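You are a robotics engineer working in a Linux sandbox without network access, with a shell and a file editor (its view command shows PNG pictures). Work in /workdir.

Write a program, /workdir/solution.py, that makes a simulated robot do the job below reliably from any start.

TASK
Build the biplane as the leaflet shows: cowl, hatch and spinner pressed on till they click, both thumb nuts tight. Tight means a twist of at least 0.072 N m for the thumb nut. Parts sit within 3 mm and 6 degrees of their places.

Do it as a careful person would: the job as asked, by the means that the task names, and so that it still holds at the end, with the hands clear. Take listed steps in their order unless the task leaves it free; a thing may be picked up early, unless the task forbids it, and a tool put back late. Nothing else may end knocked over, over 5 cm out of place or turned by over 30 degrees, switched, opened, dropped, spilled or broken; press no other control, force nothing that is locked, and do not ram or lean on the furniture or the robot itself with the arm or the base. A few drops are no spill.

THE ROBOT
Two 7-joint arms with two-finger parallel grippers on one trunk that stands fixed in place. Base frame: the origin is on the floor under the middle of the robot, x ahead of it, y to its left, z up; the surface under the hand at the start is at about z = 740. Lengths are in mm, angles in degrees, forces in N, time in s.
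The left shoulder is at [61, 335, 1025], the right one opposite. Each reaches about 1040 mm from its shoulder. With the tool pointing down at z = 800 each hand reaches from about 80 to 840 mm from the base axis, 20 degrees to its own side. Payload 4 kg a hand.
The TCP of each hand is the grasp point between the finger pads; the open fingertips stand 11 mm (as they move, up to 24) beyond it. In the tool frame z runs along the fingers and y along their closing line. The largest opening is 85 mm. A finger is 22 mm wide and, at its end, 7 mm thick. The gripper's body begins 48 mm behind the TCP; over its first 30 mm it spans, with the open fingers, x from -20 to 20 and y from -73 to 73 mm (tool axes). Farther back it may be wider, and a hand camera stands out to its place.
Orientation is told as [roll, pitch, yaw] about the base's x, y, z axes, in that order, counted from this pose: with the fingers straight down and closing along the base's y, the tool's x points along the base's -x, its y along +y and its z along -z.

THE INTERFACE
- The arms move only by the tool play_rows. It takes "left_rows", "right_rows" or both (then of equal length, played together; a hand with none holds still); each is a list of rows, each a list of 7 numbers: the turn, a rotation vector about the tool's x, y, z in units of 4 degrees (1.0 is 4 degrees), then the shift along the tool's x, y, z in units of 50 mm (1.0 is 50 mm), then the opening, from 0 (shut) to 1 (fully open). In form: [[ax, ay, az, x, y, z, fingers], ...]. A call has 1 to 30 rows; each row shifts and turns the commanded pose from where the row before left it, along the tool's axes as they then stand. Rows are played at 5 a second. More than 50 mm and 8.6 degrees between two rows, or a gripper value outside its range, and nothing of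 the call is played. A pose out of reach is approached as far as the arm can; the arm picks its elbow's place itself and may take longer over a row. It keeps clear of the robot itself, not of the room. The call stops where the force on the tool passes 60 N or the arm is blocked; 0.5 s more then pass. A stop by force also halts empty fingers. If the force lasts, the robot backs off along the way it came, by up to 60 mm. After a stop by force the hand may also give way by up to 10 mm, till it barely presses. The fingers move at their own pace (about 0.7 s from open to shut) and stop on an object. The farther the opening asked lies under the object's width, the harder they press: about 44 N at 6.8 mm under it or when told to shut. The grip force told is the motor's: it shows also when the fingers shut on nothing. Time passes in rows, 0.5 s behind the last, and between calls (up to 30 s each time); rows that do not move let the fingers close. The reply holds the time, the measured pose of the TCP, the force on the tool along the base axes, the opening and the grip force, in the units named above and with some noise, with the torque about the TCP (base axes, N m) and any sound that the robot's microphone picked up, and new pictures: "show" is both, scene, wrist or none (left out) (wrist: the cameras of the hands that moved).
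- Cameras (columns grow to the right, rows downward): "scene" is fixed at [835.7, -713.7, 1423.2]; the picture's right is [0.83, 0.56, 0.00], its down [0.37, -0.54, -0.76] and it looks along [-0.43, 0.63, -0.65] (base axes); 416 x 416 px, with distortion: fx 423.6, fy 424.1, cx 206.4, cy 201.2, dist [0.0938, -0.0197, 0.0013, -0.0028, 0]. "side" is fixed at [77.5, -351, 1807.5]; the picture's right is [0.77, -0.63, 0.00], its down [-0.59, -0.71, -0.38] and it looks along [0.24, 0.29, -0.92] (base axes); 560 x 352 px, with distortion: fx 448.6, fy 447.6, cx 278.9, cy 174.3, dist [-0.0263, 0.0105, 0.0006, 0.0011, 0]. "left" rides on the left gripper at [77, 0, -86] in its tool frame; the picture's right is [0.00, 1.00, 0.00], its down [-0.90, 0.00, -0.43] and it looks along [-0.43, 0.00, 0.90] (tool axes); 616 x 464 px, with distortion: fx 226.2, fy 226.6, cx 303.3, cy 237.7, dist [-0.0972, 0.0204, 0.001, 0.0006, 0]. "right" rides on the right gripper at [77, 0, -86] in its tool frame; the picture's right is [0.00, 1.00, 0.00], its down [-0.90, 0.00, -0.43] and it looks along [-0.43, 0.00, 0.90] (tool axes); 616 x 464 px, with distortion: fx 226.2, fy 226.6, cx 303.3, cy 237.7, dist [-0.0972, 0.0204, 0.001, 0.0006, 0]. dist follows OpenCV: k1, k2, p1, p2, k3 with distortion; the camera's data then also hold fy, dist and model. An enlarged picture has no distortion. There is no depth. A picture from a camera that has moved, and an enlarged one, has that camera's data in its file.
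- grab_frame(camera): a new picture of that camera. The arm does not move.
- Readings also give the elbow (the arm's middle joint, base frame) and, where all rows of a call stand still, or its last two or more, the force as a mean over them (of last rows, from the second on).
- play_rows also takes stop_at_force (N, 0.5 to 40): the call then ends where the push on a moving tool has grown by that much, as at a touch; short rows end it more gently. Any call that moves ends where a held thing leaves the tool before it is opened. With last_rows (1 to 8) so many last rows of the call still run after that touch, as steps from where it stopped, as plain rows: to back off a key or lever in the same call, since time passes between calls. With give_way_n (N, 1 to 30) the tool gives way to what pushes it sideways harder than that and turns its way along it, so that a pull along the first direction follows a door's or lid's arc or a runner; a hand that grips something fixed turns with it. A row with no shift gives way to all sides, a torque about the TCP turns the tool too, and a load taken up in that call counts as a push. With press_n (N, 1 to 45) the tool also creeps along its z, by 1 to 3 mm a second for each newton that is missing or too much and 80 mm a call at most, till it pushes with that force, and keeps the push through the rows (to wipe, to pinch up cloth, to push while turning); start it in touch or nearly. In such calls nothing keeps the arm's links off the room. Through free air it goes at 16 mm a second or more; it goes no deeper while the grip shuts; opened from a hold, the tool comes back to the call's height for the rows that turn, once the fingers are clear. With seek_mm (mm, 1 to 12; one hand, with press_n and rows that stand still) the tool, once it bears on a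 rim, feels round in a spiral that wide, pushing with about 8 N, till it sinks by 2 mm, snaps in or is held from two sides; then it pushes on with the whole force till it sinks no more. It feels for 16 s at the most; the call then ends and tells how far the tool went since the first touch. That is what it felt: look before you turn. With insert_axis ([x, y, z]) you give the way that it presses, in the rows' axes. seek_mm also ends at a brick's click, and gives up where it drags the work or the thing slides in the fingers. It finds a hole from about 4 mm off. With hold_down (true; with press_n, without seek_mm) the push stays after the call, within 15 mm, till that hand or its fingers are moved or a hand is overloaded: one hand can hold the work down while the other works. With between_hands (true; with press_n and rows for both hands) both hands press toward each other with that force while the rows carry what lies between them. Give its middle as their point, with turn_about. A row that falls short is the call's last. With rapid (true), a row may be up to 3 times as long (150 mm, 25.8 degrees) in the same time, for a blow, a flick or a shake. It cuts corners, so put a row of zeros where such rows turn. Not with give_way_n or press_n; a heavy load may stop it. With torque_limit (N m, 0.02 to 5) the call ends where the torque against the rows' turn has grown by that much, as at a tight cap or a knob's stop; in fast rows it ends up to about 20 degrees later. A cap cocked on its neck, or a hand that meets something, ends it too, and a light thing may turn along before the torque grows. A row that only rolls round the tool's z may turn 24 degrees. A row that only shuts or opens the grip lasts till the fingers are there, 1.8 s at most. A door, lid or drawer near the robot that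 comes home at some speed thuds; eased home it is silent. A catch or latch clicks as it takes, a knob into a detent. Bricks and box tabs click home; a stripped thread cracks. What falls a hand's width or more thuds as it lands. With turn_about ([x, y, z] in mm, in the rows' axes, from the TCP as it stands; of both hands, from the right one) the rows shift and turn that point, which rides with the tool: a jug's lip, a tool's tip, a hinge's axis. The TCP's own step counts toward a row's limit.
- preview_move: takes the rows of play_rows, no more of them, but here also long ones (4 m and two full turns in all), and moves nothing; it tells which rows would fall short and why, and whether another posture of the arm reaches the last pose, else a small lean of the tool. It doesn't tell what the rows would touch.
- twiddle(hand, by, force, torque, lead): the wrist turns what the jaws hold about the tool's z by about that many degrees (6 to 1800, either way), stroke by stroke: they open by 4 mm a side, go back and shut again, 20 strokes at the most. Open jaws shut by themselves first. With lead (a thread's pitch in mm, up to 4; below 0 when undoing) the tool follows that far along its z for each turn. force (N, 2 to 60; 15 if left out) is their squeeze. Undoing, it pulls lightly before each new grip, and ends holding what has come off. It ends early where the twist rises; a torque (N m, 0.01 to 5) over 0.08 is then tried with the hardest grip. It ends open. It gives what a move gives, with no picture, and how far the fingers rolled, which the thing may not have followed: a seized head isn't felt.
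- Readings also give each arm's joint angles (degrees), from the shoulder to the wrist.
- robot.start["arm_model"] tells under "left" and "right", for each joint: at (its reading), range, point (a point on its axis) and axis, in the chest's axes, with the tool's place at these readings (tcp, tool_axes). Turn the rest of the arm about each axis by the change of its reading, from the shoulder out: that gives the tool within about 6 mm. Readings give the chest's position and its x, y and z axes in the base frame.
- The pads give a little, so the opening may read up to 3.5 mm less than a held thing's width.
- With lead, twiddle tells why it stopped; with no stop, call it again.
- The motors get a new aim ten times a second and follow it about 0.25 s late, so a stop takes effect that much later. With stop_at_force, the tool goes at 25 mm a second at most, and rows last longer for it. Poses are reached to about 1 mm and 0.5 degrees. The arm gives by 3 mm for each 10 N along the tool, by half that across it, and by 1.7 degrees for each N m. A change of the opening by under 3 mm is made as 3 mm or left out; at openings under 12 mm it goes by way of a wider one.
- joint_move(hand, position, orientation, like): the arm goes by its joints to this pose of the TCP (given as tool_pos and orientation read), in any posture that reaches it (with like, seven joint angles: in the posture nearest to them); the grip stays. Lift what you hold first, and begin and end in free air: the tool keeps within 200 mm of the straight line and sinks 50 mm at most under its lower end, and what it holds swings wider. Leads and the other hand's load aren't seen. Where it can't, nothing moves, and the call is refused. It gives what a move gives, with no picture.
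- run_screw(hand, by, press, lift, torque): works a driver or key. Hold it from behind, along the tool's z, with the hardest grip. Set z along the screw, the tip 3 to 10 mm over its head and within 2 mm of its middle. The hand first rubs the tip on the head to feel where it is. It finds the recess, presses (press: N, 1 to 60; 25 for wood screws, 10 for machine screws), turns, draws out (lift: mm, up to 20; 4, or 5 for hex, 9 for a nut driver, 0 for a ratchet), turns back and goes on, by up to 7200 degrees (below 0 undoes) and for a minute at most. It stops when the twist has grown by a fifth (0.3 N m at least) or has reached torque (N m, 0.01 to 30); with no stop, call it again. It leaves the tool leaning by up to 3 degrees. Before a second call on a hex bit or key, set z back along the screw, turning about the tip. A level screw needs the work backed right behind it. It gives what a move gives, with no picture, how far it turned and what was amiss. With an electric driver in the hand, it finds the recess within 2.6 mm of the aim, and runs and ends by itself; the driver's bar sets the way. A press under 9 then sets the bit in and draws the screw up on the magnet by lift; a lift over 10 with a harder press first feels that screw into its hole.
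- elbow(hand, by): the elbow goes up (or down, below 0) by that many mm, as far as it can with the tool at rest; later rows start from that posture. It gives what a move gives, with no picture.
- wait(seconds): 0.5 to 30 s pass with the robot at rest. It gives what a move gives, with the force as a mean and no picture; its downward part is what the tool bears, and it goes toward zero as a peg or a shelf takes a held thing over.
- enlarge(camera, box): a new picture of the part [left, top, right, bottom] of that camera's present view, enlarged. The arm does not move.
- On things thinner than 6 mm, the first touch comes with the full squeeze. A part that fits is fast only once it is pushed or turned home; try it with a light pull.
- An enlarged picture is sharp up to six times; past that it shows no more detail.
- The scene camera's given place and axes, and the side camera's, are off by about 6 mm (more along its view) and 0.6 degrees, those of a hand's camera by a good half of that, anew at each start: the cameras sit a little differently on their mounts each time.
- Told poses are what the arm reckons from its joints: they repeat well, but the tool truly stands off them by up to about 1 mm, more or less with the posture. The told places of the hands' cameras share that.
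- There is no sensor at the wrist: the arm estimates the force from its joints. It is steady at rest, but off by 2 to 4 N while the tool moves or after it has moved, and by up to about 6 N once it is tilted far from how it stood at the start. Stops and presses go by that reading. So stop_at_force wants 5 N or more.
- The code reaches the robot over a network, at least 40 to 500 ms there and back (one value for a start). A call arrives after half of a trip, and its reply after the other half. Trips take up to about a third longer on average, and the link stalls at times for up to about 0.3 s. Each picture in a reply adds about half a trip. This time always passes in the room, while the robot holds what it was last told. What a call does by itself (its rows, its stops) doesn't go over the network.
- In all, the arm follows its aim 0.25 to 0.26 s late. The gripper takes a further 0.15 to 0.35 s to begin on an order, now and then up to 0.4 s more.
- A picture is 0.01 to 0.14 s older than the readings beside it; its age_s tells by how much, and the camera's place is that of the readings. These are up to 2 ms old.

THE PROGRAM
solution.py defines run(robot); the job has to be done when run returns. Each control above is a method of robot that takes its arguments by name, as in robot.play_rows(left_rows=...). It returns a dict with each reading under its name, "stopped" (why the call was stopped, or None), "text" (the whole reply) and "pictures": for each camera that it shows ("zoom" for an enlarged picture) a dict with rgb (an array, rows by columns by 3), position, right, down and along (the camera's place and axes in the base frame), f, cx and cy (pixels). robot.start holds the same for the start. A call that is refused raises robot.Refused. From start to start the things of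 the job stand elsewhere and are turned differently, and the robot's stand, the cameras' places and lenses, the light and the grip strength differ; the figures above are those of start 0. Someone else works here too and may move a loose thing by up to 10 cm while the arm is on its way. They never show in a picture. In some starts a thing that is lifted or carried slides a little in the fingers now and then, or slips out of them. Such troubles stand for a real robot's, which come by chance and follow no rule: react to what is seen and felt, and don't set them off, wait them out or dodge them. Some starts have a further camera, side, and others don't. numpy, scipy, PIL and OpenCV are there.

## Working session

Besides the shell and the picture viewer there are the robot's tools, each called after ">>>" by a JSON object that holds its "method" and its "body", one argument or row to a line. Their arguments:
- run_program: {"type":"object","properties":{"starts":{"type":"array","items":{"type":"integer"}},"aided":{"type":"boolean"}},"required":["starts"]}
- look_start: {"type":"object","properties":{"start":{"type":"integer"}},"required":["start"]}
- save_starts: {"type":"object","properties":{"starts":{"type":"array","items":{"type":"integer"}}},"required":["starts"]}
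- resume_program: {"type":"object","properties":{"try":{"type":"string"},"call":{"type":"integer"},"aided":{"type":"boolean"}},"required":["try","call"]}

Start 0 reads:
time: 0.0
left_tool_pos: [449.3, 98.2, 1033.4]
left_orientation: [0.0, 0.0, 0.1]
left_ft_force: [0.0, 0.0, 0.0]
left_ft_torque: [0.0, 0.0, 0.0]
left_grip_width: 85.3
left_gripper_force: 0.1
left_joint angles: [10.9, 23.5, -29.7, 82.6, 11.7, 77.0, 138.8]
left_elbow: [223.1, 305.0, 1412.3]
right_tool_pos: [442.6, -315.9, 1071.1]
right_orientation: [0.0, 0.0, 0.0]
right_ft_force: [0.0, 0.0, 0.0]
right_ft_torque: [0.0, 0.0, 0.0]
right_grip_width: 85.3
right_gripper_force: 0.1
right_joint angles: [-50.2, 34.3, -89.0, 89.0, 34.4, 90.2, 141.5]
right_elbow: [200.0, -516.1, 1376.0]
chest position: [-0.2, 0.0, 1024.9]
chest axes: [[1.0, 0.0004, 0.0], [-0.0004, 1.0, 0.0], [0.0, 0.0, 1.0]]
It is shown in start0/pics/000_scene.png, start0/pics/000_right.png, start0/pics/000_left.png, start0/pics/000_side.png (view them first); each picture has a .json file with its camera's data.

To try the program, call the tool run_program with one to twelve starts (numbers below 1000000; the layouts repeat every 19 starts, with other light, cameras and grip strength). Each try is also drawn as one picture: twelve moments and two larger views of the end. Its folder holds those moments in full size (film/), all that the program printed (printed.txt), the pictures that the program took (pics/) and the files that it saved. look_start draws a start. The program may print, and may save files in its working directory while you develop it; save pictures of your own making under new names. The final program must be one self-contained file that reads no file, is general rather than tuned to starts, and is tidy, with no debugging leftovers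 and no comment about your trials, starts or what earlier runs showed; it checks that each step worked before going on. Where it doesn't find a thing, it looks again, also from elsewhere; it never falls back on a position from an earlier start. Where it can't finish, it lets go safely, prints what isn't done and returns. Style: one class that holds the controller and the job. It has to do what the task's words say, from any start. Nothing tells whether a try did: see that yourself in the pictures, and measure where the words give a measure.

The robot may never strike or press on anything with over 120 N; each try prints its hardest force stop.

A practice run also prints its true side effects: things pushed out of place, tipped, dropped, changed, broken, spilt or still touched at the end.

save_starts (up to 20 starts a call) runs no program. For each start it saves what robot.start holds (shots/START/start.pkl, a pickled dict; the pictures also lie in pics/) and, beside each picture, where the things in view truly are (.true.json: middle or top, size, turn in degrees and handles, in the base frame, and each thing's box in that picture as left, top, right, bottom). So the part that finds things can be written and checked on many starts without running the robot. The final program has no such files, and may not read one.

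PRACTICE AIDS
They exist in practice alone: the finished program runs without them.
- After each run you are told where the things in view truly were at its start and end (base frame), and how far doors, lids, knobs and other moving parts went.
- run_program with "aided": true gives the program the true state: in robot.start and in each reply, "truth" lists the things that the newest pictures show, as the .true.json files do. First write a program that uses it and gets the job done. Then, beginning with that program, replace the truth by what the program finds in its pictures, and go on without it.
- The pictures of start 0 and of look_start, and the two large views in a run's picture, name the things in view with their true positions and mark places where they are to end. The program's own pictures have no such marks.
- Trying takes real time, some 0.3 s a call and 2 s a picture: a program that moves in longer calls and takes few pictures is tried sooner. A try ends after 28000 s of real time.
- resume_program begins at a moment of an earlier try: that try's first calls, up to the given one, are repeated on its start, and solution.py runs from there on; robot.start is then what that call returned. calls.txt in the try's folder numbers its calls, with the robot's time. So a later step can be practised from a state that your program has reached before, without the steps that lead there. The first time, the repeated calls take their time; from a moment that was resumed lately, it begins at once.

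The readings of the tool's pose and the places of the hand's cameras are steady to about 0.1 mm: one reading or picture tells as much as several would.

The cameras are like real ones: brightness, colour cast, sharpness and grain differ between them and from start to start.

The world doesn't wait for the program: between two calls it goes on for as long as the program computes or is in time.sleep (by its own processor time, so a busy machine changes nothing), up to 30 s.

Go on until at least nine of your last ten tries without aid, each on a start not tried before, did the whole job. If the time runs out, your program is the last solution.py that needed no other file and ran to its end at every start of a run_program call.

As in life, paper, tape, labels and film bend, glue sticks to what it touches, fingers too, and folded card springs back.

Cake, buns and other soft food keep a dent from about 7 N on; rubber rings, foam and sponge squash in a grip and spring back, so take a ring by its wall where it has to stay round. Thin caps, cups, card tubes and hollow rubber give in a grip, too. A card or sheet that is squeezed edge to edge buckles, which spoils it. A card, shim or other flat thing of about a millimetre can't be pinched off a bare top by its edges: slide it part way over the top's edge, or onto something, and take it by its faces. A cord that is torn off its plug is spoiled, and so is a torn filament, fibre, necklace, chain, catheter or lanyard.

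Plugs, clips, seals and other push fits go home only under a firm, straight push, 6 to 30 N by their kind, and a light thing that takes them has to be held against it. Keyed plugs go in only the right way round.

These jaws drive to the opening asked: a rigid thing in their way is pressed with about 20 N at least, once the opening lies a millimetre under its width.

```bash
cd /workdir && ls -laR . | head -60 && nproc && free -g && python3 -c "import cv2, scipy, numpy; print(cv2.__version__, scipy.__version__, numpy.__version__)"; python3 --version; pip list 2>/dev/null
```

```text
.:
total 16
drwxr-xr-x  4 agent agent 4096 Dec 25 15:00 .
drwxr-xr-x 22 root  root  4096 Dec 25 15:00 ..
drwxr-xr-x  2 agent agent 4096 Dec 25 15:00 pics
drwxr-xr-x  3 agent agent 4096 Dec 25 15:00 start0

./pics:
total 8
drwxr-xr-x 2 agent agent 4096 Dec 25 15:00 .
drwxr-xr-x 4 agent agent 4096 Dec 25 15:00 ..

./start0:
total 12
drwxr-xr-x 3 agent agent 4096 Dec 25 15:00 .
drwxr-xr-x 4 agent agent 4096 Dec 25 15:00 ..
drwxr-xr-x 2 agent agent 4096 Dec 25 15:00 pics

./start0/pics:
total 1448
drwxr-xr-x 2 agent agent   4096 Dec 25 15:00 .
drwxr-xr-x 3 agent agent   4096 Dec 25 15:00 ..
-rw-r--r-- 1 agent agent    269 Jan  1  1970 000_left.json
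-rw-r--r-- 1 agent agent 437049 Jan  1  1970 000_left.png
-rw-r--r-- 1 agent agent    273 Jan  1  1970 000_right.json
-rw-r--r-- 1 agent agent 394245 Jan  1  1970 000_right.png
-rw-r--r-- 1 agent agent    275 Jan  1  1970 000_scene.json
-rw-r--r-- 1 agent agent 292147 Jan  1  1970 000_scene.png
-rw-r--r-- 1 agent agent    273 Jan  1  1970 000_side.json
-rw-r--r-- 1 agent agent 325972 Jan  1  1970 000_side.png
2
               total        used        free      shared  buff/cache   available
Mem:               3           0           3           0           0           3
Swap:              0           0           0
4.12.0 1.16.1 2.3.5
Python 3.13.15
```

View /workdir/start0/pics/000_scene.png

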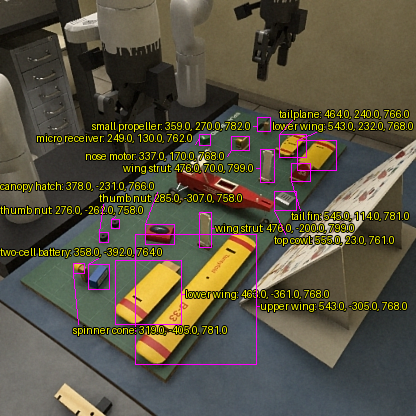

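View /workdir/start0/pics/000_right.png

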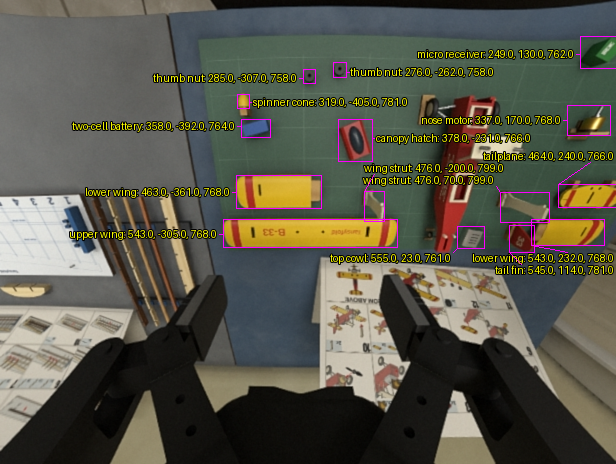

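View /workdir/start0/pics/000_left.png

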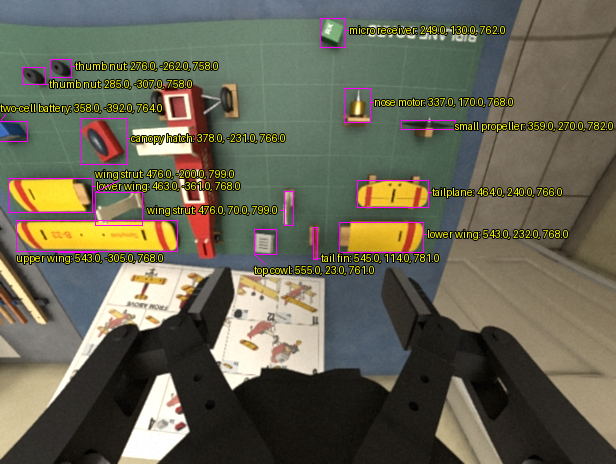

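View /workdir/start0/pics/000_side.png

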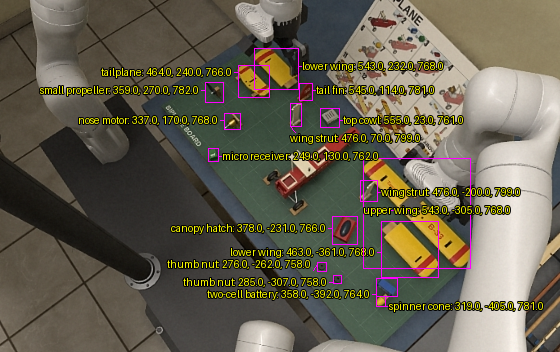

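>>> {"method": "save_starts", "body": {
  "starts": [0,1,2,3,4,5,6,7,8,9,10,11,12,13,14,15,16,17,18]
}}

```text
shots/0: start.pkl, pics/000_scene.true.json, pics/000_right.true.json, pics/000_left.true.json, pics/000_side.true.json
shots/1: start.pkl, pics/000_scene.true.json, pics/000_right.true.json, pics/000_left.true.json, pics/000_side.true.json
shots/2: start.pkl, pics/000_scene.true.json, pics/000_right.true.json, pics/000_left.true.json, pics/000_side.true.json
shots/3: start.pkl, pics/000_scene.true.json, pics/000_right.true.json, pics/000_left.true.json, pics/000_side.true.json
shots/4: start.pkl, pics/000_scene.true.json, pics/000_right.true.json, pics/000_left.true.json, pics/000_side.true.json
shots/5: start.pkl, pics/000_scene.true.json, pics/000_right.true.json, pics/000_left.true.json, pics/000_side.true.json
shots/6: start.pkl, pics/000_scene.true.json, pics/000_right.true.json, pics/000_left.true.json, pics/000_side.true.json
shots/7: start.pkl, pics/000_scene.true.json, pics/000_right.true.json, pics/000_left.true.json, pics/000_side.true.json
shots/8: start.pkl, pics/000_scene.true.json, pics/000_right.true.json, pics/000_left.true.json, pics/000_side.true.json
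shots/9: start.pkl, pics/000_scene.true.json, pics/000_right.true.json, pics/000_left.true.json, pics/000_side.true.json
shots/10: start.pkl, pics/000_scene.true.json, pics/000_right.true.json, pics/000_left.true.json, pics/000_side.true.json
shots/11: start.pkl, pics/000_scene.true.json, pics/000_right.true.json, pics/000_left.true.json, pics/000_side.true.json
shots/12: start.pkl, pics/000_scene.true.json, pics/000_right.true.json, pics/000_left.true.json, pics/000_side.true.json
shots/13: start.pkl, pics/000_scene.true.json, pics/000_right.true.json, pics/000_left.true.json, pics/000_side.true.json
shots/14: start.pkl, pics/000_scene.true.json, pics/000_right.true.json, pics/000_left.true.json, pics/000_side.true.json
shots/15: start.pkl, pics/000_scene.true.json, pics/000_right.true.json, pics/000_left.true.json, pics/000_side.true.json
shots/16: start.pkl, pics/000_scene.true.json, pics/000_right.true.json, pics/000_left.true.json, pics/000_side.true.json
shots/17: start.pkl, pics/000_scene.true.json, pics/000_right.true.json, pics/000_left.true.json, pics/000_side.true.json
shots/18: start.pkl, pics/000_scene.true.json, pics/000_right.true.json, pics/000_left.true.json, pics/000_side.true.json
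```

```bash
cd /workdir && cat start0/pics/*.json
```

```text
{"position": [372.7, 98.5, 1119.6], "right": [-0.0004, 1.0, -0.0008], "down": [0.902, 0.0007, 0.4317], "along": [0.4317, -0.0006, -0.902], "f": 226.2, "cx": 303.3, "cy": 237.7, "fy": 226.6, "dist": [-0.0972, 0.0204, 0.001, 0.0006, 0], "model": "radial", "age_s": 0.072}{"position": [365.9, -315.5, 1156.6], "right": [0.0017, 1.0, -0.0005], "down": [0.9019, -0.0014, 0.4319], "along": [0.4319, -0.0012, -0.9019], "f": 226.2, "cx": 303.3, "cy": 237.7, "fy": 226.6, "dist": [-0.0972, 0.0204, 0.001, 0.0006, 0], "model": "radial", "age_s": 0.089}{"position": [835.7, -713.7, 1423.2], "right": [0.8276, 0.5613, 0.0], "down": [0.3664, -0.5403, -0.7575], "along": [-0.4252, 0.6269, -0.6528], "f": 423.6, "cx": 206.4, "cy": 201.2, "fy": 424.1, "dist": [0.0938, -0.0197, 0.0013, -0.0028, 0], "model": "radial", "age_s": 0.093}{"position": [77.5, -351.0, 1807.5], "right": [0.7727, -0.6348, 0.0], "down": [-0.5867, -0.7141, -0.3818], "along": [0.2424, 0.295, -0.9242], "f": 448.6, "cx": 278.9, "cy": 174.3, "fy": 447.6, "dist": [-0.0263, 0.0105, 0.0006, 0.0011, 0], "model": "radial", "age_s": 0.064}
```

```bash
cd /workdir && python3 -c "
import pickle, json
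s=pickle.load(open('shots/0/start.pkl','rb'))
for k,v in s.items():
    if k=='pictures':
        for c,p in v.items(): print(c,{a:(b if a!='rgb' else b.shape) for a,b in p.items()})
    else: print(k,repr(v)[:3000])
"; cat shots/0/pics/000_side.true.json; ls shots/0/pics
```

```text
stopped None
text 'time: 0.0\nleft_tool_pos: [449.3, 98.2, 1033.4]\nleft_orientation: [0.0, 0.0, 0.1]\nleft_ft_force: [0.0, 0.0, 0.0]\nleft_ft_torque: [0.0, 0.0, 0.0]\nleft_grip_width: 85.3\nleft_gripper_force: 0.1\nleft_joint angles: [10.9, 23.5, -29.7, 82.6, 11.7, 77.0, 138.8]\nleft_elbow: [223.1, 305.0, 1412.3]\nright_tool_pos: [442.6, -315.9, 1071.1]\nright_orientation: [0.0, 0.0, 0.0]\nright_ft_force: [0.0, 0.0, 0.0]\nright_ft_torque: [0.0, 0.0, 0.0]\nright_grip_width: 85.3\nright_gripper_force: 0.1\nright_joint angles: [-50.2, 34.3, -89.0, 89.0, 34.4, 90.2, 141.5]\nright_elbow: [200.0, -516.1, 1376.0]\nchest position: [-0.2, 0.0, 1024.9]\nchest axes: [[1.0, 0.0004, 0.0], [-0.0004, 1.0, 0.0], [0.0, 0.0, 1.0]]'
time 0.0
left_tool_pos [449.3, 98.2, 1033.4]
left_orientation [0.0, 0.0, 0.1]
left_ft_force [0.0, 0.0, 0.0]
left_ft_torque [0.0, 0.0, 0.0]
left_grip_width 85.3
left_gripper_force 0.1
left_joint angles [10.9, 23.5, -29.7, 82.6, 11.7, 77.0, 138.8]
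left_elbow [223.1, 305.0, 1412.3]
right_tool_pos [442.6, -315.9, 1071.1]
right_orientation [0.0, 0.0, 0.0]
right_ft_force [0.0, 0.0, 0.0]
right_ft_torque [0.0, 0.0, 0.0]
right_grip_width 85.3
right_gripper_force 0.1
right_joint angles [-50.2, 34.3, -89.0, 89.0, 34.4, 90.2, 141.5]
right_elbow [200.0, -516.1, 1376.0]
chest position [-0.2, 0.0, 1024.9]
chest axes [[1.0, 0.0004, 0.0], [-0.0004, 1.0, 0.0], [0.0, 0.0, 1.0]]
scene {'position': array([ 835.7, -713.7, 1423.2]), 'right': array([0.8276, 0.5613, 0.    ]), 'down': array([ 0.3664, -0.5403, -0.7575]), 'along': array([-0.4252,  0.6269, -0.6528]), 'f': 423.6, 'cx': 206.4, 'cy': 201.2, 'fy': 424.1, 'dist': array([ 0.0938, -0.0197,  0.0013, -0.0028,  0.    ]), 'model': 'radial', 'age_s': 0.093, 'rgb': (416, 416, 3)}
right {'position': array([ 365.9, -315.5, 1156.6]), 'right': array([ 1.7e-03,  1.0e+00, -5.0e-04]), 'down': array([ 0.9019, -0.0014,  0.4319]), 'along': array([ 0.4319, -0.0012, -0.9019]), 'f': 226.2, 'cx': 303.3, 'cy': 237.7, 'fy': 226.6, 'dist': array([-0.0972,  0.0204,  0.001 ,  0.0006,  0.    ]), 'model': 'radial', 'age_s': 0.089, 'rgb': (464, 616, 3)}
left {'position': array([ 372.7,   98.5, 1119.6]), 'right': array([-4.e-04,  1.e+00, -8.e-04]), 'down': array([9.020e-01, 7.000e-04, 4.317e-01]), 'along': array([ 4.317e-01, -6.000e-04, -9.020e-01]), 'f': 226.2, 'cx': 303.3, 'cy': 237.7, 'fy': 226.6, 'dist': array([-0.0972,  0.0204,  0.001 ,  0.0006,  0.    ]), 'model': 'radial', 'age_s': 0.072, 'rgb': (464, 616, 3)}
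side {'position': array([  77.5, -351. , 1807.5]), 'right': array([ 0.7727, -0.6348,  0.    ]), 'down': array([-0.5867, -0.7141, -0.3818]), 'along': array([ 0.2424,  0.295 , -0.9242]), 'f': 448.6, 'cx': 278.9, 'cy': 174.3, 'fy': 447.6, 'dist': array([-0.0263,  0.0105,  0.0006,  0.0011,  0.    ]), 'model': 'radial', 'age_s': 0.064, 'rgb': (352, 560, 3)}
arm_model {'left': {'at': [10.86, 23.46, -29.74, 82.57, 11.69, 77.01, 138.79], 'range': [[-175.0, 175.0], [-126.0, 126.0], [-175.0, 175.0], [2.0, 145.0], [-175.0, 175.0], [-117.0, 117.0], [-175.0, 175.0]], 'point': [[60.0, 330.0, -128.4], [61.0, 335.3, 0.0], [144.5, 325.8, 193.0], [222.8, 305.1, 387.2], [371.8, 166.5, 341.8], [449.4, 98.4, 318.0], [449.4, 98.2, 150.6]], 'axis': [[0.0, 0.0, -1.0], [0.1884, 0.9821, 0.0], [0.391, -0.075, 0.9173], [0.6105, 0.767, -0.1975], [0.7336, -0.6416, -0.2242], [0.6583, 0.7527, -0.0001], [0.0004, -0.0004, -1.0]], 'slides': [False, False, False, False, False, False, False], 'tcp': [449.5, 98.1, 8.5], 'tool_axes': [[-1.0, -0.0007, -0.0004], [-0.0007, 1.0, -0.0004], [0.0004, -0.0004, -1.0]]}, 'right': {'at': [-50.19, 34.34, -89.0, 89.04, 34.35, 90.2, 141.5], 'range': [[-175.0, 175.0], [-126.0, 126.0], [-175.0, 175.0], [2.0, 145.0], [-175.0, 175.0], [-117.0, 117.0], [-175.0, 175.0]], 'point': [[60.0, -330.0, -128.4], [55.9, -333.4, 0.0], [127.0, -428.7, 173.7], [199.7, -515.7, 351.0], [359.6, -382.0, 355.5], [442.5, -316.0, 355.9], [442.4, -315.9, 188.4]], 'axis': [[0.0, 0.0, 1.0], [0.7681, 0.6403, 0.0], [-0.3612, 0.4333, -0.8257], [-0.5153, 0.6453, 0.564], [-0.7832, -0.6218, -0.004], [-0.6218, 0.7832, -0.0003], [-0.0006, -0.0001, 1.0]], 'slides': [False, False, False, False, False, False, False], 'tcp': [442.5, -315.8, 46.4], 'tool_axes': [[-1.0, 0.001, -0.0006], [0.001, 1.0, 0.0001], [0.0006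, 0.0001, -1.0]]}}
{"time_s": 0.0, "things": [{"name": "lower wing", "centre": [543.0, 232.0, 768.0], "size": [147.0, 58.0, 8.0], "yaw": -90.0, "tilt": 0, "foot_top_z": [764.0, 772.0], "box": [254, 48, 298, 89]}, {"name": "lower wing", "centre": [463.0, -361.0, 768.0], "size": [147.0, 58.0, 8.0], "yaw": -90.0, "tilt": 0, "foot_top_z": [764.0, 772.0], "box": [381, 221, 438, 277]}, {"name": "wing strut", "centre": [476.0, 70.0, 799.0], "size": [12.0, 28.0, 93.0], "yaw": -90.0, "tilt": 0, "foot_top_z": [753.0, 846.0], "box": [290, 103, 301, 126]}, {"name": "wing strut", "centre": [476.0, -200.0, 799.0], "size": [12.0, 28.0, 93.0], "yaw": -90.0, "tilt": 0, "foot_top_z": [753.0, 846.0], "box": [360, 180, 377, 201]}, {"name": "upper wing", "centre": [543.0, -305.0, 768.0], "size": [330.0, 58.0, 8.0], "yaw": -90.0, "tilt": 0, "foot_top_z": [764.0, 772.0], "box": [363, 158, 470, 268]}, {"name": "tailplane", "centre": [464.0, 240.0, 766.0], "size": [116.0, 42.0, 5.0], "yaw": -90.0, "tilt": 0, "foot_top_z": [764.0, 769.0], "box": [238, 65, 269, 97]}, {"name": "tail fin", "centre": [545.0, 114.0, 781.0], "size": [4.0, 45.0, 59.0], "yaw": -90.0, "tilt": 2, "foot_top_z": [752.0, 811.0], "box": [299, 83, 312, 100]}, {"name": "micro receiver", "centre": [249.0, 130.0, 762.0], "size": [20.0, 24.0, 20.0], "yaw": 160.0, "tilt": 0, "foot_top_z": [752.0, 772.0], "box": [208, 148, 218, 161]}, {"name": "two-cell battery", "centre": [358.0, -392.0, 764.0], "size": [18.0, 40.0, 24.0], "yaw": -167.0, "tilt": 0, "foot_top_z": [752.0, 776.0], "box": [376, 278, 397, 296]}, {"name": "nose motor", "centre": [337.0, 170.0, 768.0], "size": [30.0, 32.0, 42.0], "yaw": -90.0, "tilt": 90, "foot_top_z": [752.0, 784.0], "box": [224, 113, 240, 129]}, {"name": "small propeller", "centre": [359.0, 270.0, 782.0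], "size": [80.0, 14.0, 8.0], "yaw": -90.0, "tilt": 90, "foot_top_z": [775.0, 789.0], "box": [205, 82, 223, 102]}, {"name": "thumb nut", "centre": [276.0, -262.0, 758.0], "size": [18.0, 18.0, 13.0], "yaw": 121.0, "tilt": 0, "foot_top_z": [752.0, 765.0], "box": [317, 262, 326, 271]}, {"name": "thumb nut", "centre": [285.0, -307.0, 758.0], "size": [18.0, 18.0, 13.0], "yaw": 47.0, "tilt": 0, "foot_top_z": [752.0, 765.0], "box": [333, 275, 341, 283]}, {"name": "top cowl", "centre": [555.0, 23.0, 761.0], "size": [38.0, 36.0, 18.0], "yaw": -97.0, "tilt": 0, "foot_top_z": [752.0, 770.0], "box": [320, 108, 339, 127]}, {"name": "canopy hatch", "centre": [378.0, -231.0, 766.0], "size": [38.0, 54.0, 27.0], "yaw": -68.0, "tilt": 0, "foot_top_z": [752.0, 779.0], "box": [332, 216, 357, 244]}, {"name": "spinner cone", "centre": [319.0, -405.0, 781.0], "size": [16.0, 16.0, 18.0], "yaw": -90.0, "tilt": 94, "foot_top_z": [773.0, 790.0], "box": [376, 296, 385, 306]}]}000_left.json
000_left.png
000_left.true.json
000_right.json
000_right.png
000_right.true.json
000_scene.json
000_scene.png
000_scene.true.json
000_side.json
000_side.png
000_side.true.json
```

```bash
cd /workdir && mkdir -p tmp && python3 -c "
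import pickle, json, cv2, numpy as np, glob
for cam in ['scene','left','right']:
    ims=[]
    for i in range(19):
        s=pickle.load(open(f'shots/{i}/start.pkl','rb'))
        im=s['pictures'][cam]['rgb'][:,:,::-1].copy()
        im=cv2.resize(im,(416,416) if cam=='scene' else (462,348))
        cv2.putText(im,str(i),(5,20),0,0.7,(0,255,255),2)
        ims.append(im)
    ims.append(ims[0]*0)
    cv2.imwrite(f'tmp/all_{cam}.png',np.vstack([np.hstack(ims[r*4:r*4+4]) for r in range(5)]))
for i in range(19):
    s=pickle.load(open(f'shots/{i}/start.pkl','rb'))
    print(i,list(s['pictures']),s['left_tool_pos'],s['left_orientation'],s['right_tool_pos'],s['right_orientation'],s['chest position'],s['pictures']['left']['f'],s['pictures']['left']['rgb'].shape)
"
cat > solution.py <<'E'
import numpy as np
def run(robot):
    print([a for a in dir(robot) if not a.startswith('_')])
    r=robot.enlarge(camera='side',box=[340,0,540,180])
    print(r['text']); print({k:v for k,v in r['pictures']['zoom'].items() if k!='rgb'}, r['pictures']['zoom']['rgb'].shape)
    for t in robot.start['truth']: print(t)
E
```

```text
0 ['scene', 'right', 'left', 'side'] [449.3, 98.2, 1033.4] [0.0, 0.0, 0.1] [442.6, -315.9, 1071.1] [0.0, 0.0, 0.0] [-0.2, 0.0, 1024.9] 226.2 (464, 616, 3)
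1 ['scene', 'right', 'left', 'side'] [416.9, 193.3, 1116.0] [-0.1, -0.1, 0.0] [418.8, -189.9, 1088.9] [0.0, -0.1, 0.0] [0.1, -0.0, 1024.8] 226.2 (464, 616, 3)
2 ['scene', 'right', 'left', 'side'] [444.4, 119.7, 1099.4] [-0.1, -0.1, 0.0] [389.1, -245.8, 1109.9] [0.1, -0.1, -0.1] [-0.0, -0.0, 1025.0] 226.2 (464, 616, 3)
3 ['scene', 'right', 'left', 'side'] [483.7, 247.8, 1055.6] [0.1, 0.0, 0.0] [441.6, -128.4, 1075.2] [0.0, 0.0, 0.0] [0.0, -0.1, 1024.8] 226.2 (464, 616, 3)
4 ['scene', 'right', 'left', 'side'] [452.5, 301.4, 1107.5] [0.0, 0.0, 0.1] [372.7, -52.1, 1047.3] [0.0, -0.1, 0.0] [-0.1, 0.0, 1024.8] 226.2 (464, 616, 3)
5 ['scene', 'right', 'left', 'side'] [423.4, 179.2, 1132.9] [0.0, 0.0, 0.0] [416.4, -194.9, 1125.2] [0.0, 0.0, 0.0] [0.1, -0.0, 1024.8] 226.2 (464, 616, 3)
6 ['scene', 'right', 'left', 'side'] [465.3, 281.1, 1028.1] [0.0, -0.1, 0.2] [445.8, -111.0, 1106.0] [0.0, 0.0, 0.1] [0.2, 0.2, 1024.8] 226.2 (464, 616, 3)
7 ['scene', 'right', 'left', 'side'] [448.7, 308.4, 1047.7] [0.1, -0.1, 0.0] [515.1, -172.1, 1034.3] [-0.1, 0.1, -0.1] [-0.1, -0.1, 1024.9] 226.2 (464, 616, 3)
8 ['scene', 'right', 'left', 'side'] [483.4, 248.1, 1044.1] [0.0, 0.0, 0.0] [507.5, -194.4, 1041.3] [0.0, 0.0, 0.0] [0.1, 0.0, 1024.6] 226.2 (464, 616, 3)
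9 ['scene', 'right', 'left', 'side'] [446.5, 110.3, 1087.9] [0.0, 0.0, 0.1] [486.7, -242.1, 1056.6] [0.0, -0.2, 0.1] [0.0, 0.2, 1024.8] 226.2 (464, 616, 3)
10 ['scene', 'right', 'left', 'side'] [416.7, 194.6, 1115.5] [-0.1, 0.0, 0.1] [423.9, -176.7, 1090.4] [0.0, 0.0, 0.1] [-0.1, -0.2, 1024.9] 226.2 (464, 616, 3)
11 ['scene', 'right', 'left', 'side'] [402.7, 222.9, 1111.3] [-0.1, 0.1, 0.2] [508.1, -192.5, 1043.4] [0.0, 0.0, 0.0] [-0.0, -0.1, 1024.9] 226.2 (464, 616, 3)
12 ['scene', 'right', 'left', 'side'] [433.7, 152.0, 1063.4] [0.0, 0.0, 0.1] [390.0, -243.4, 1113.8] [0.0, -0.1, 0.1] [-0.0, -0.2, 1024.6] 226.2 (464, 616, 3)
13 ['scene', 'right', 'left', 'side'] [518.6, 341.8, 1071.7] [0.0, 0.1, 0.0] [447.8, -104.4, 1097.1] [0.0, 0.0, 0.0] [0.0, 0.1, 1024.9] 226.2 (464, 616, 3)
14 ['scene', 'right', 'left', 'side'] [487.8, 238.4, 1051.7] [0.0, 0.1, 0.0] [433.4, -155.1, 1135.6] [0.2, 0.0, 0.0] [-0.0, 0.1, 1024.8] 226.2 (464, 616, 3)
15 ['scene', 'right', 'left', 'side'] [481.0, 251.4, 1031.0] [0.0, 0.0, 0.2] [444.0, -119.2, 1126.6] [0.0, 0.0, 0.1] [-0.1, 0.1, 1024.7] 226.2 (464, 616, 3)
16 ['scene', 'right', 'left', 'side'] [412.6, 203.3, 1082.6] [0.0, -0.1, -0.1] [438.4, -138.2, 1051.9] [0.1, -0.1, 0.0] [0.0, 0.0, 1025.0] 226.2 (464, 616, 3)
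17 ['scene', 'right', 'left', 'side'] [443.8, 121.0, 1108.1] [0.1, 0.0, 0.0] [479.8, -254.3, 1041.2] [-0.1, 0.0, 0.0] [-0.1, 0.0, 1024.7] 226.2 (464, 616, 3)
18 ['scene', 'right', 'left', 'side'] [430.0, 163.4, 1125.8] [-0.1, -0.1, 0.0] [410.1, -209.2, 1088.8] [0.0, 0.0, 0.0] [0.1, 0.0, 1024.9] 226.2 (464, 616, 3)
```

>>> {"method": "run_program", "body": {
  "starts": [0],
  "aided": true
}}

```text
start 0: the program ran to its end; ended at 0 s after 1 calls; force stops 0; side effects: none; picture: runs/002_start0/film.png
truly, at the start (base frame, mm): lower wing middle [543.0, 232.0, 768.0], turned -90.0 degrees; lower wing middle [463.0, -361.0, 768.0], turned -90.0 degrees; wing strut middle [476.0, 70.0, 799.0], turned -90.0 degrees; wing strut middle [476.0, -200.0, 799.0], turned -90.0 degrees; upper wing middle [543.0, -305.0, 768.0], turned -90.0 degrees; tailplane middle [464.0, 240.0, 766.0], turned -90.0 degrees; tail fin middle [545.0, 114.0, 781.0], turned -90.0 degrees; micro receiver middle [249.0, 130.0, 762.0], turned 160.0 degrees; two-cell battery middle [358.0, -392.0, 764.0], turned -167.0 degrees; nose motor middle [337.0, 170.0, 768.0], turned -90.0 degrees; small propeller middle [359.0, 270.0, 782.0], turned -90.0 degrees; thumb nut middle [276.0, -262.0, 758.0], turned 121.0 degrees; thumb nut middle [285.0, -307.0, 758.0], turned 47.0 degrees; top cowl middle [555.0, 23.0, 761.0], turned -97.0 degrees; canopy hatch middle [378.0, -231.0, 766.0], turned -68.0 degrees; spinner cone middle [319.0, -405.0, 781.0], turned -90.0 degrees
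truly, at the end (base frame, mm): lower wing middle [543.0, 232.0, 768.0], turned -90.0 degrees; lower wing middle [463.0, -361.0, 768.0], turned -90.0 degrees; wing strut middle [476.0, 70.0, 799.0], turned -90.0 degrees; wing strut middle [476.0, -200.0, 799.0], turned -90.0 degrees; upper wing middle [543.0, -305.0, 768.0], turned -90.0 degrees; tailplane middle [464.0, 240.0, 766.0], turned -90.0 degrees; tail fin middle [545.0, 114.0, 781.0], turned -90.0 degrees; micro receiver middle [249.0, 130.0, 762.0], turned 160.0 degrees; two-cell battery middle [358.0, -392.0, 764.0], turned -167.0 degrees; nose motor middle [337.0, 170.0, 768.0], turned -90.0 degrees; small propeller middle [359.0, 270.0, 782.0], turned -90.0 degrees; thumb nut middle [276.0, -262.0, 758.0], turned 121.0 degrees; thumb nut middle [285.0, -307.0, 758.0], turned 47.0 degrees; top cowl middle [555.0, 23.0, 761.0], turned -97.0 degrees; canopy hatch middle [378.0, -231.0, 766.0], turned -68.0 degrees; spinner cone middle [319.0, -405.0, 781.0], turned -90.0 degrees
of its own
{'position': array([  77.5, -351. , 1807.5]), 'right': array([ 0.7727, -0.6348,  0.    ]), 'down': array([-0.5867, -0.7141, -0.3818]), 'along': array([ 0.2424,  0.295 , -0.9242]), 'f': 861.2, 'cx': 5.2, 'cy': 338.8, 'age_s': 0.064} (350, 560, 3)
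{'name': 'lower wing', 'centre': [543.0, 232.0, 768.0], 'size': [147.0, 58.0, 8.0], 'yaw': -90.0, 'tilt': 0, 'foot_top_z': [764.0, 772.0]}
{'name': 'lower wing', 'centre': [463.0, -361.0, 768.0], 'size': [147.0, 58.0, 8.0], 'yaw': -90.0, 'tilt': 0, 'foot_top_z': [764.0, 772.0]}
{'name': 'wing strut', 'centre': [476.0, 70.0, 799.0], 'size': [12.0, 28.0, 93.0], 'yaw': -90.0, 'tilt': 0, 'foot_top_z': [753.0, 846.0]}
{'name': 'wing strut', 'centre': [476.0, -200.0, 799.0], 'size': [12.0, 28.0, 93.0], 'yaw': -90.0, 'tilt': 0, 'foot_top_z': [753.0, 846.0]}
{'name': 'upper wing', 'centre': [543.0, -305.0, 768.0], 'size': [330.0, 58.0, 8.0], 'yaw': -90.0, 'tilt': 0, 'foot_top_z': [764.0, 772.0]}
{'name': 'tailplane', 'centre': [464.0, 240.0, 766.0], 'size': [116.0, 42.0, 5.0], 'yaw': -90.0, 'tilt': 0, 'foot_top_z': [764.0, 769.0]}
{'name': 'tail fin', 'centre': [545.0, 114.0, 781.0], 'size': [4.0, 45.0, 59.0], 'yaw': -90.0, 'tilt': 2, 'foot_top_z': [752.0, 811.0]}
{'name': 'micro receiver', 'centre': [249.0, 130.0, 762.0], 'size': [20.0, 24.0, 20.0], 'yaw': 160.0, 'tilt': 0, 'foot_top_z': [752.0, 772.0]}
{'name': 'two-cell battery', 'centre': [358.0, -392.0, 764.0], 'size': [18.0, 40.0, 24.0], 'yaw': -167.0, 'tilt': 0, 'foot_top_z': [752.0, 776.0]}
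{'name': 'nose motor', 'centre': [337.0, 170.0, 768.0], 'size': [30.0, 32.0, 42.0], 'yaw': -90.0, 'tilt': 90, 'foot_top_z': [752.0, 784.0]}
{'name': 'small propeller', 'centre': [359.0, 270.0, 782.0], 'size': [80.0, 14.0, 8.0], 'yaw': -90.0, 'tilt': 90, 'foot_top_z': [775.0, 789.0]}
{'name': 'thumb nut', 'centre': [276.0, -262.0, 758.0], 'size': [18.0, 18.0, 13.0], 'yaw': 121.0, 'tilt': 0, 'foot_top_z': [752.0, 765.0]}
{'name': 'thumb nut', 'centre': [285.0, -307.0, 758.0], 'size': [18.0, 18.0, 13.0], 'yaw': 47.0, 'tilt': 0, 'foot_top_z': [752.0, 765.0]}
{'name': 'top cowl', 'centre': [555.0, 23.0, 761.0], 'size': [38.0, 36.0, 18.0], 'yaw': -97.0, 'tilt': 0, 'foot_top_z': [752.0, 770.0]}
{'name': 'canopy hatch', 'centre': [378.0, -231.0, 766.0], 'size': [38.0, 54.0, 27.0], 'yaw': -68.0, 'tilt': 0, 'foot_top_z': [752.0, 779.0]}
{'name': 'spinner cone', 'centre': [319.0, -405.0, 781.0], 'size': [16.0, 16.0, 18.0], 'yaw': -90.0, 'tilt': 94, 'foot_top_z': [773.0, 790.0]}
```

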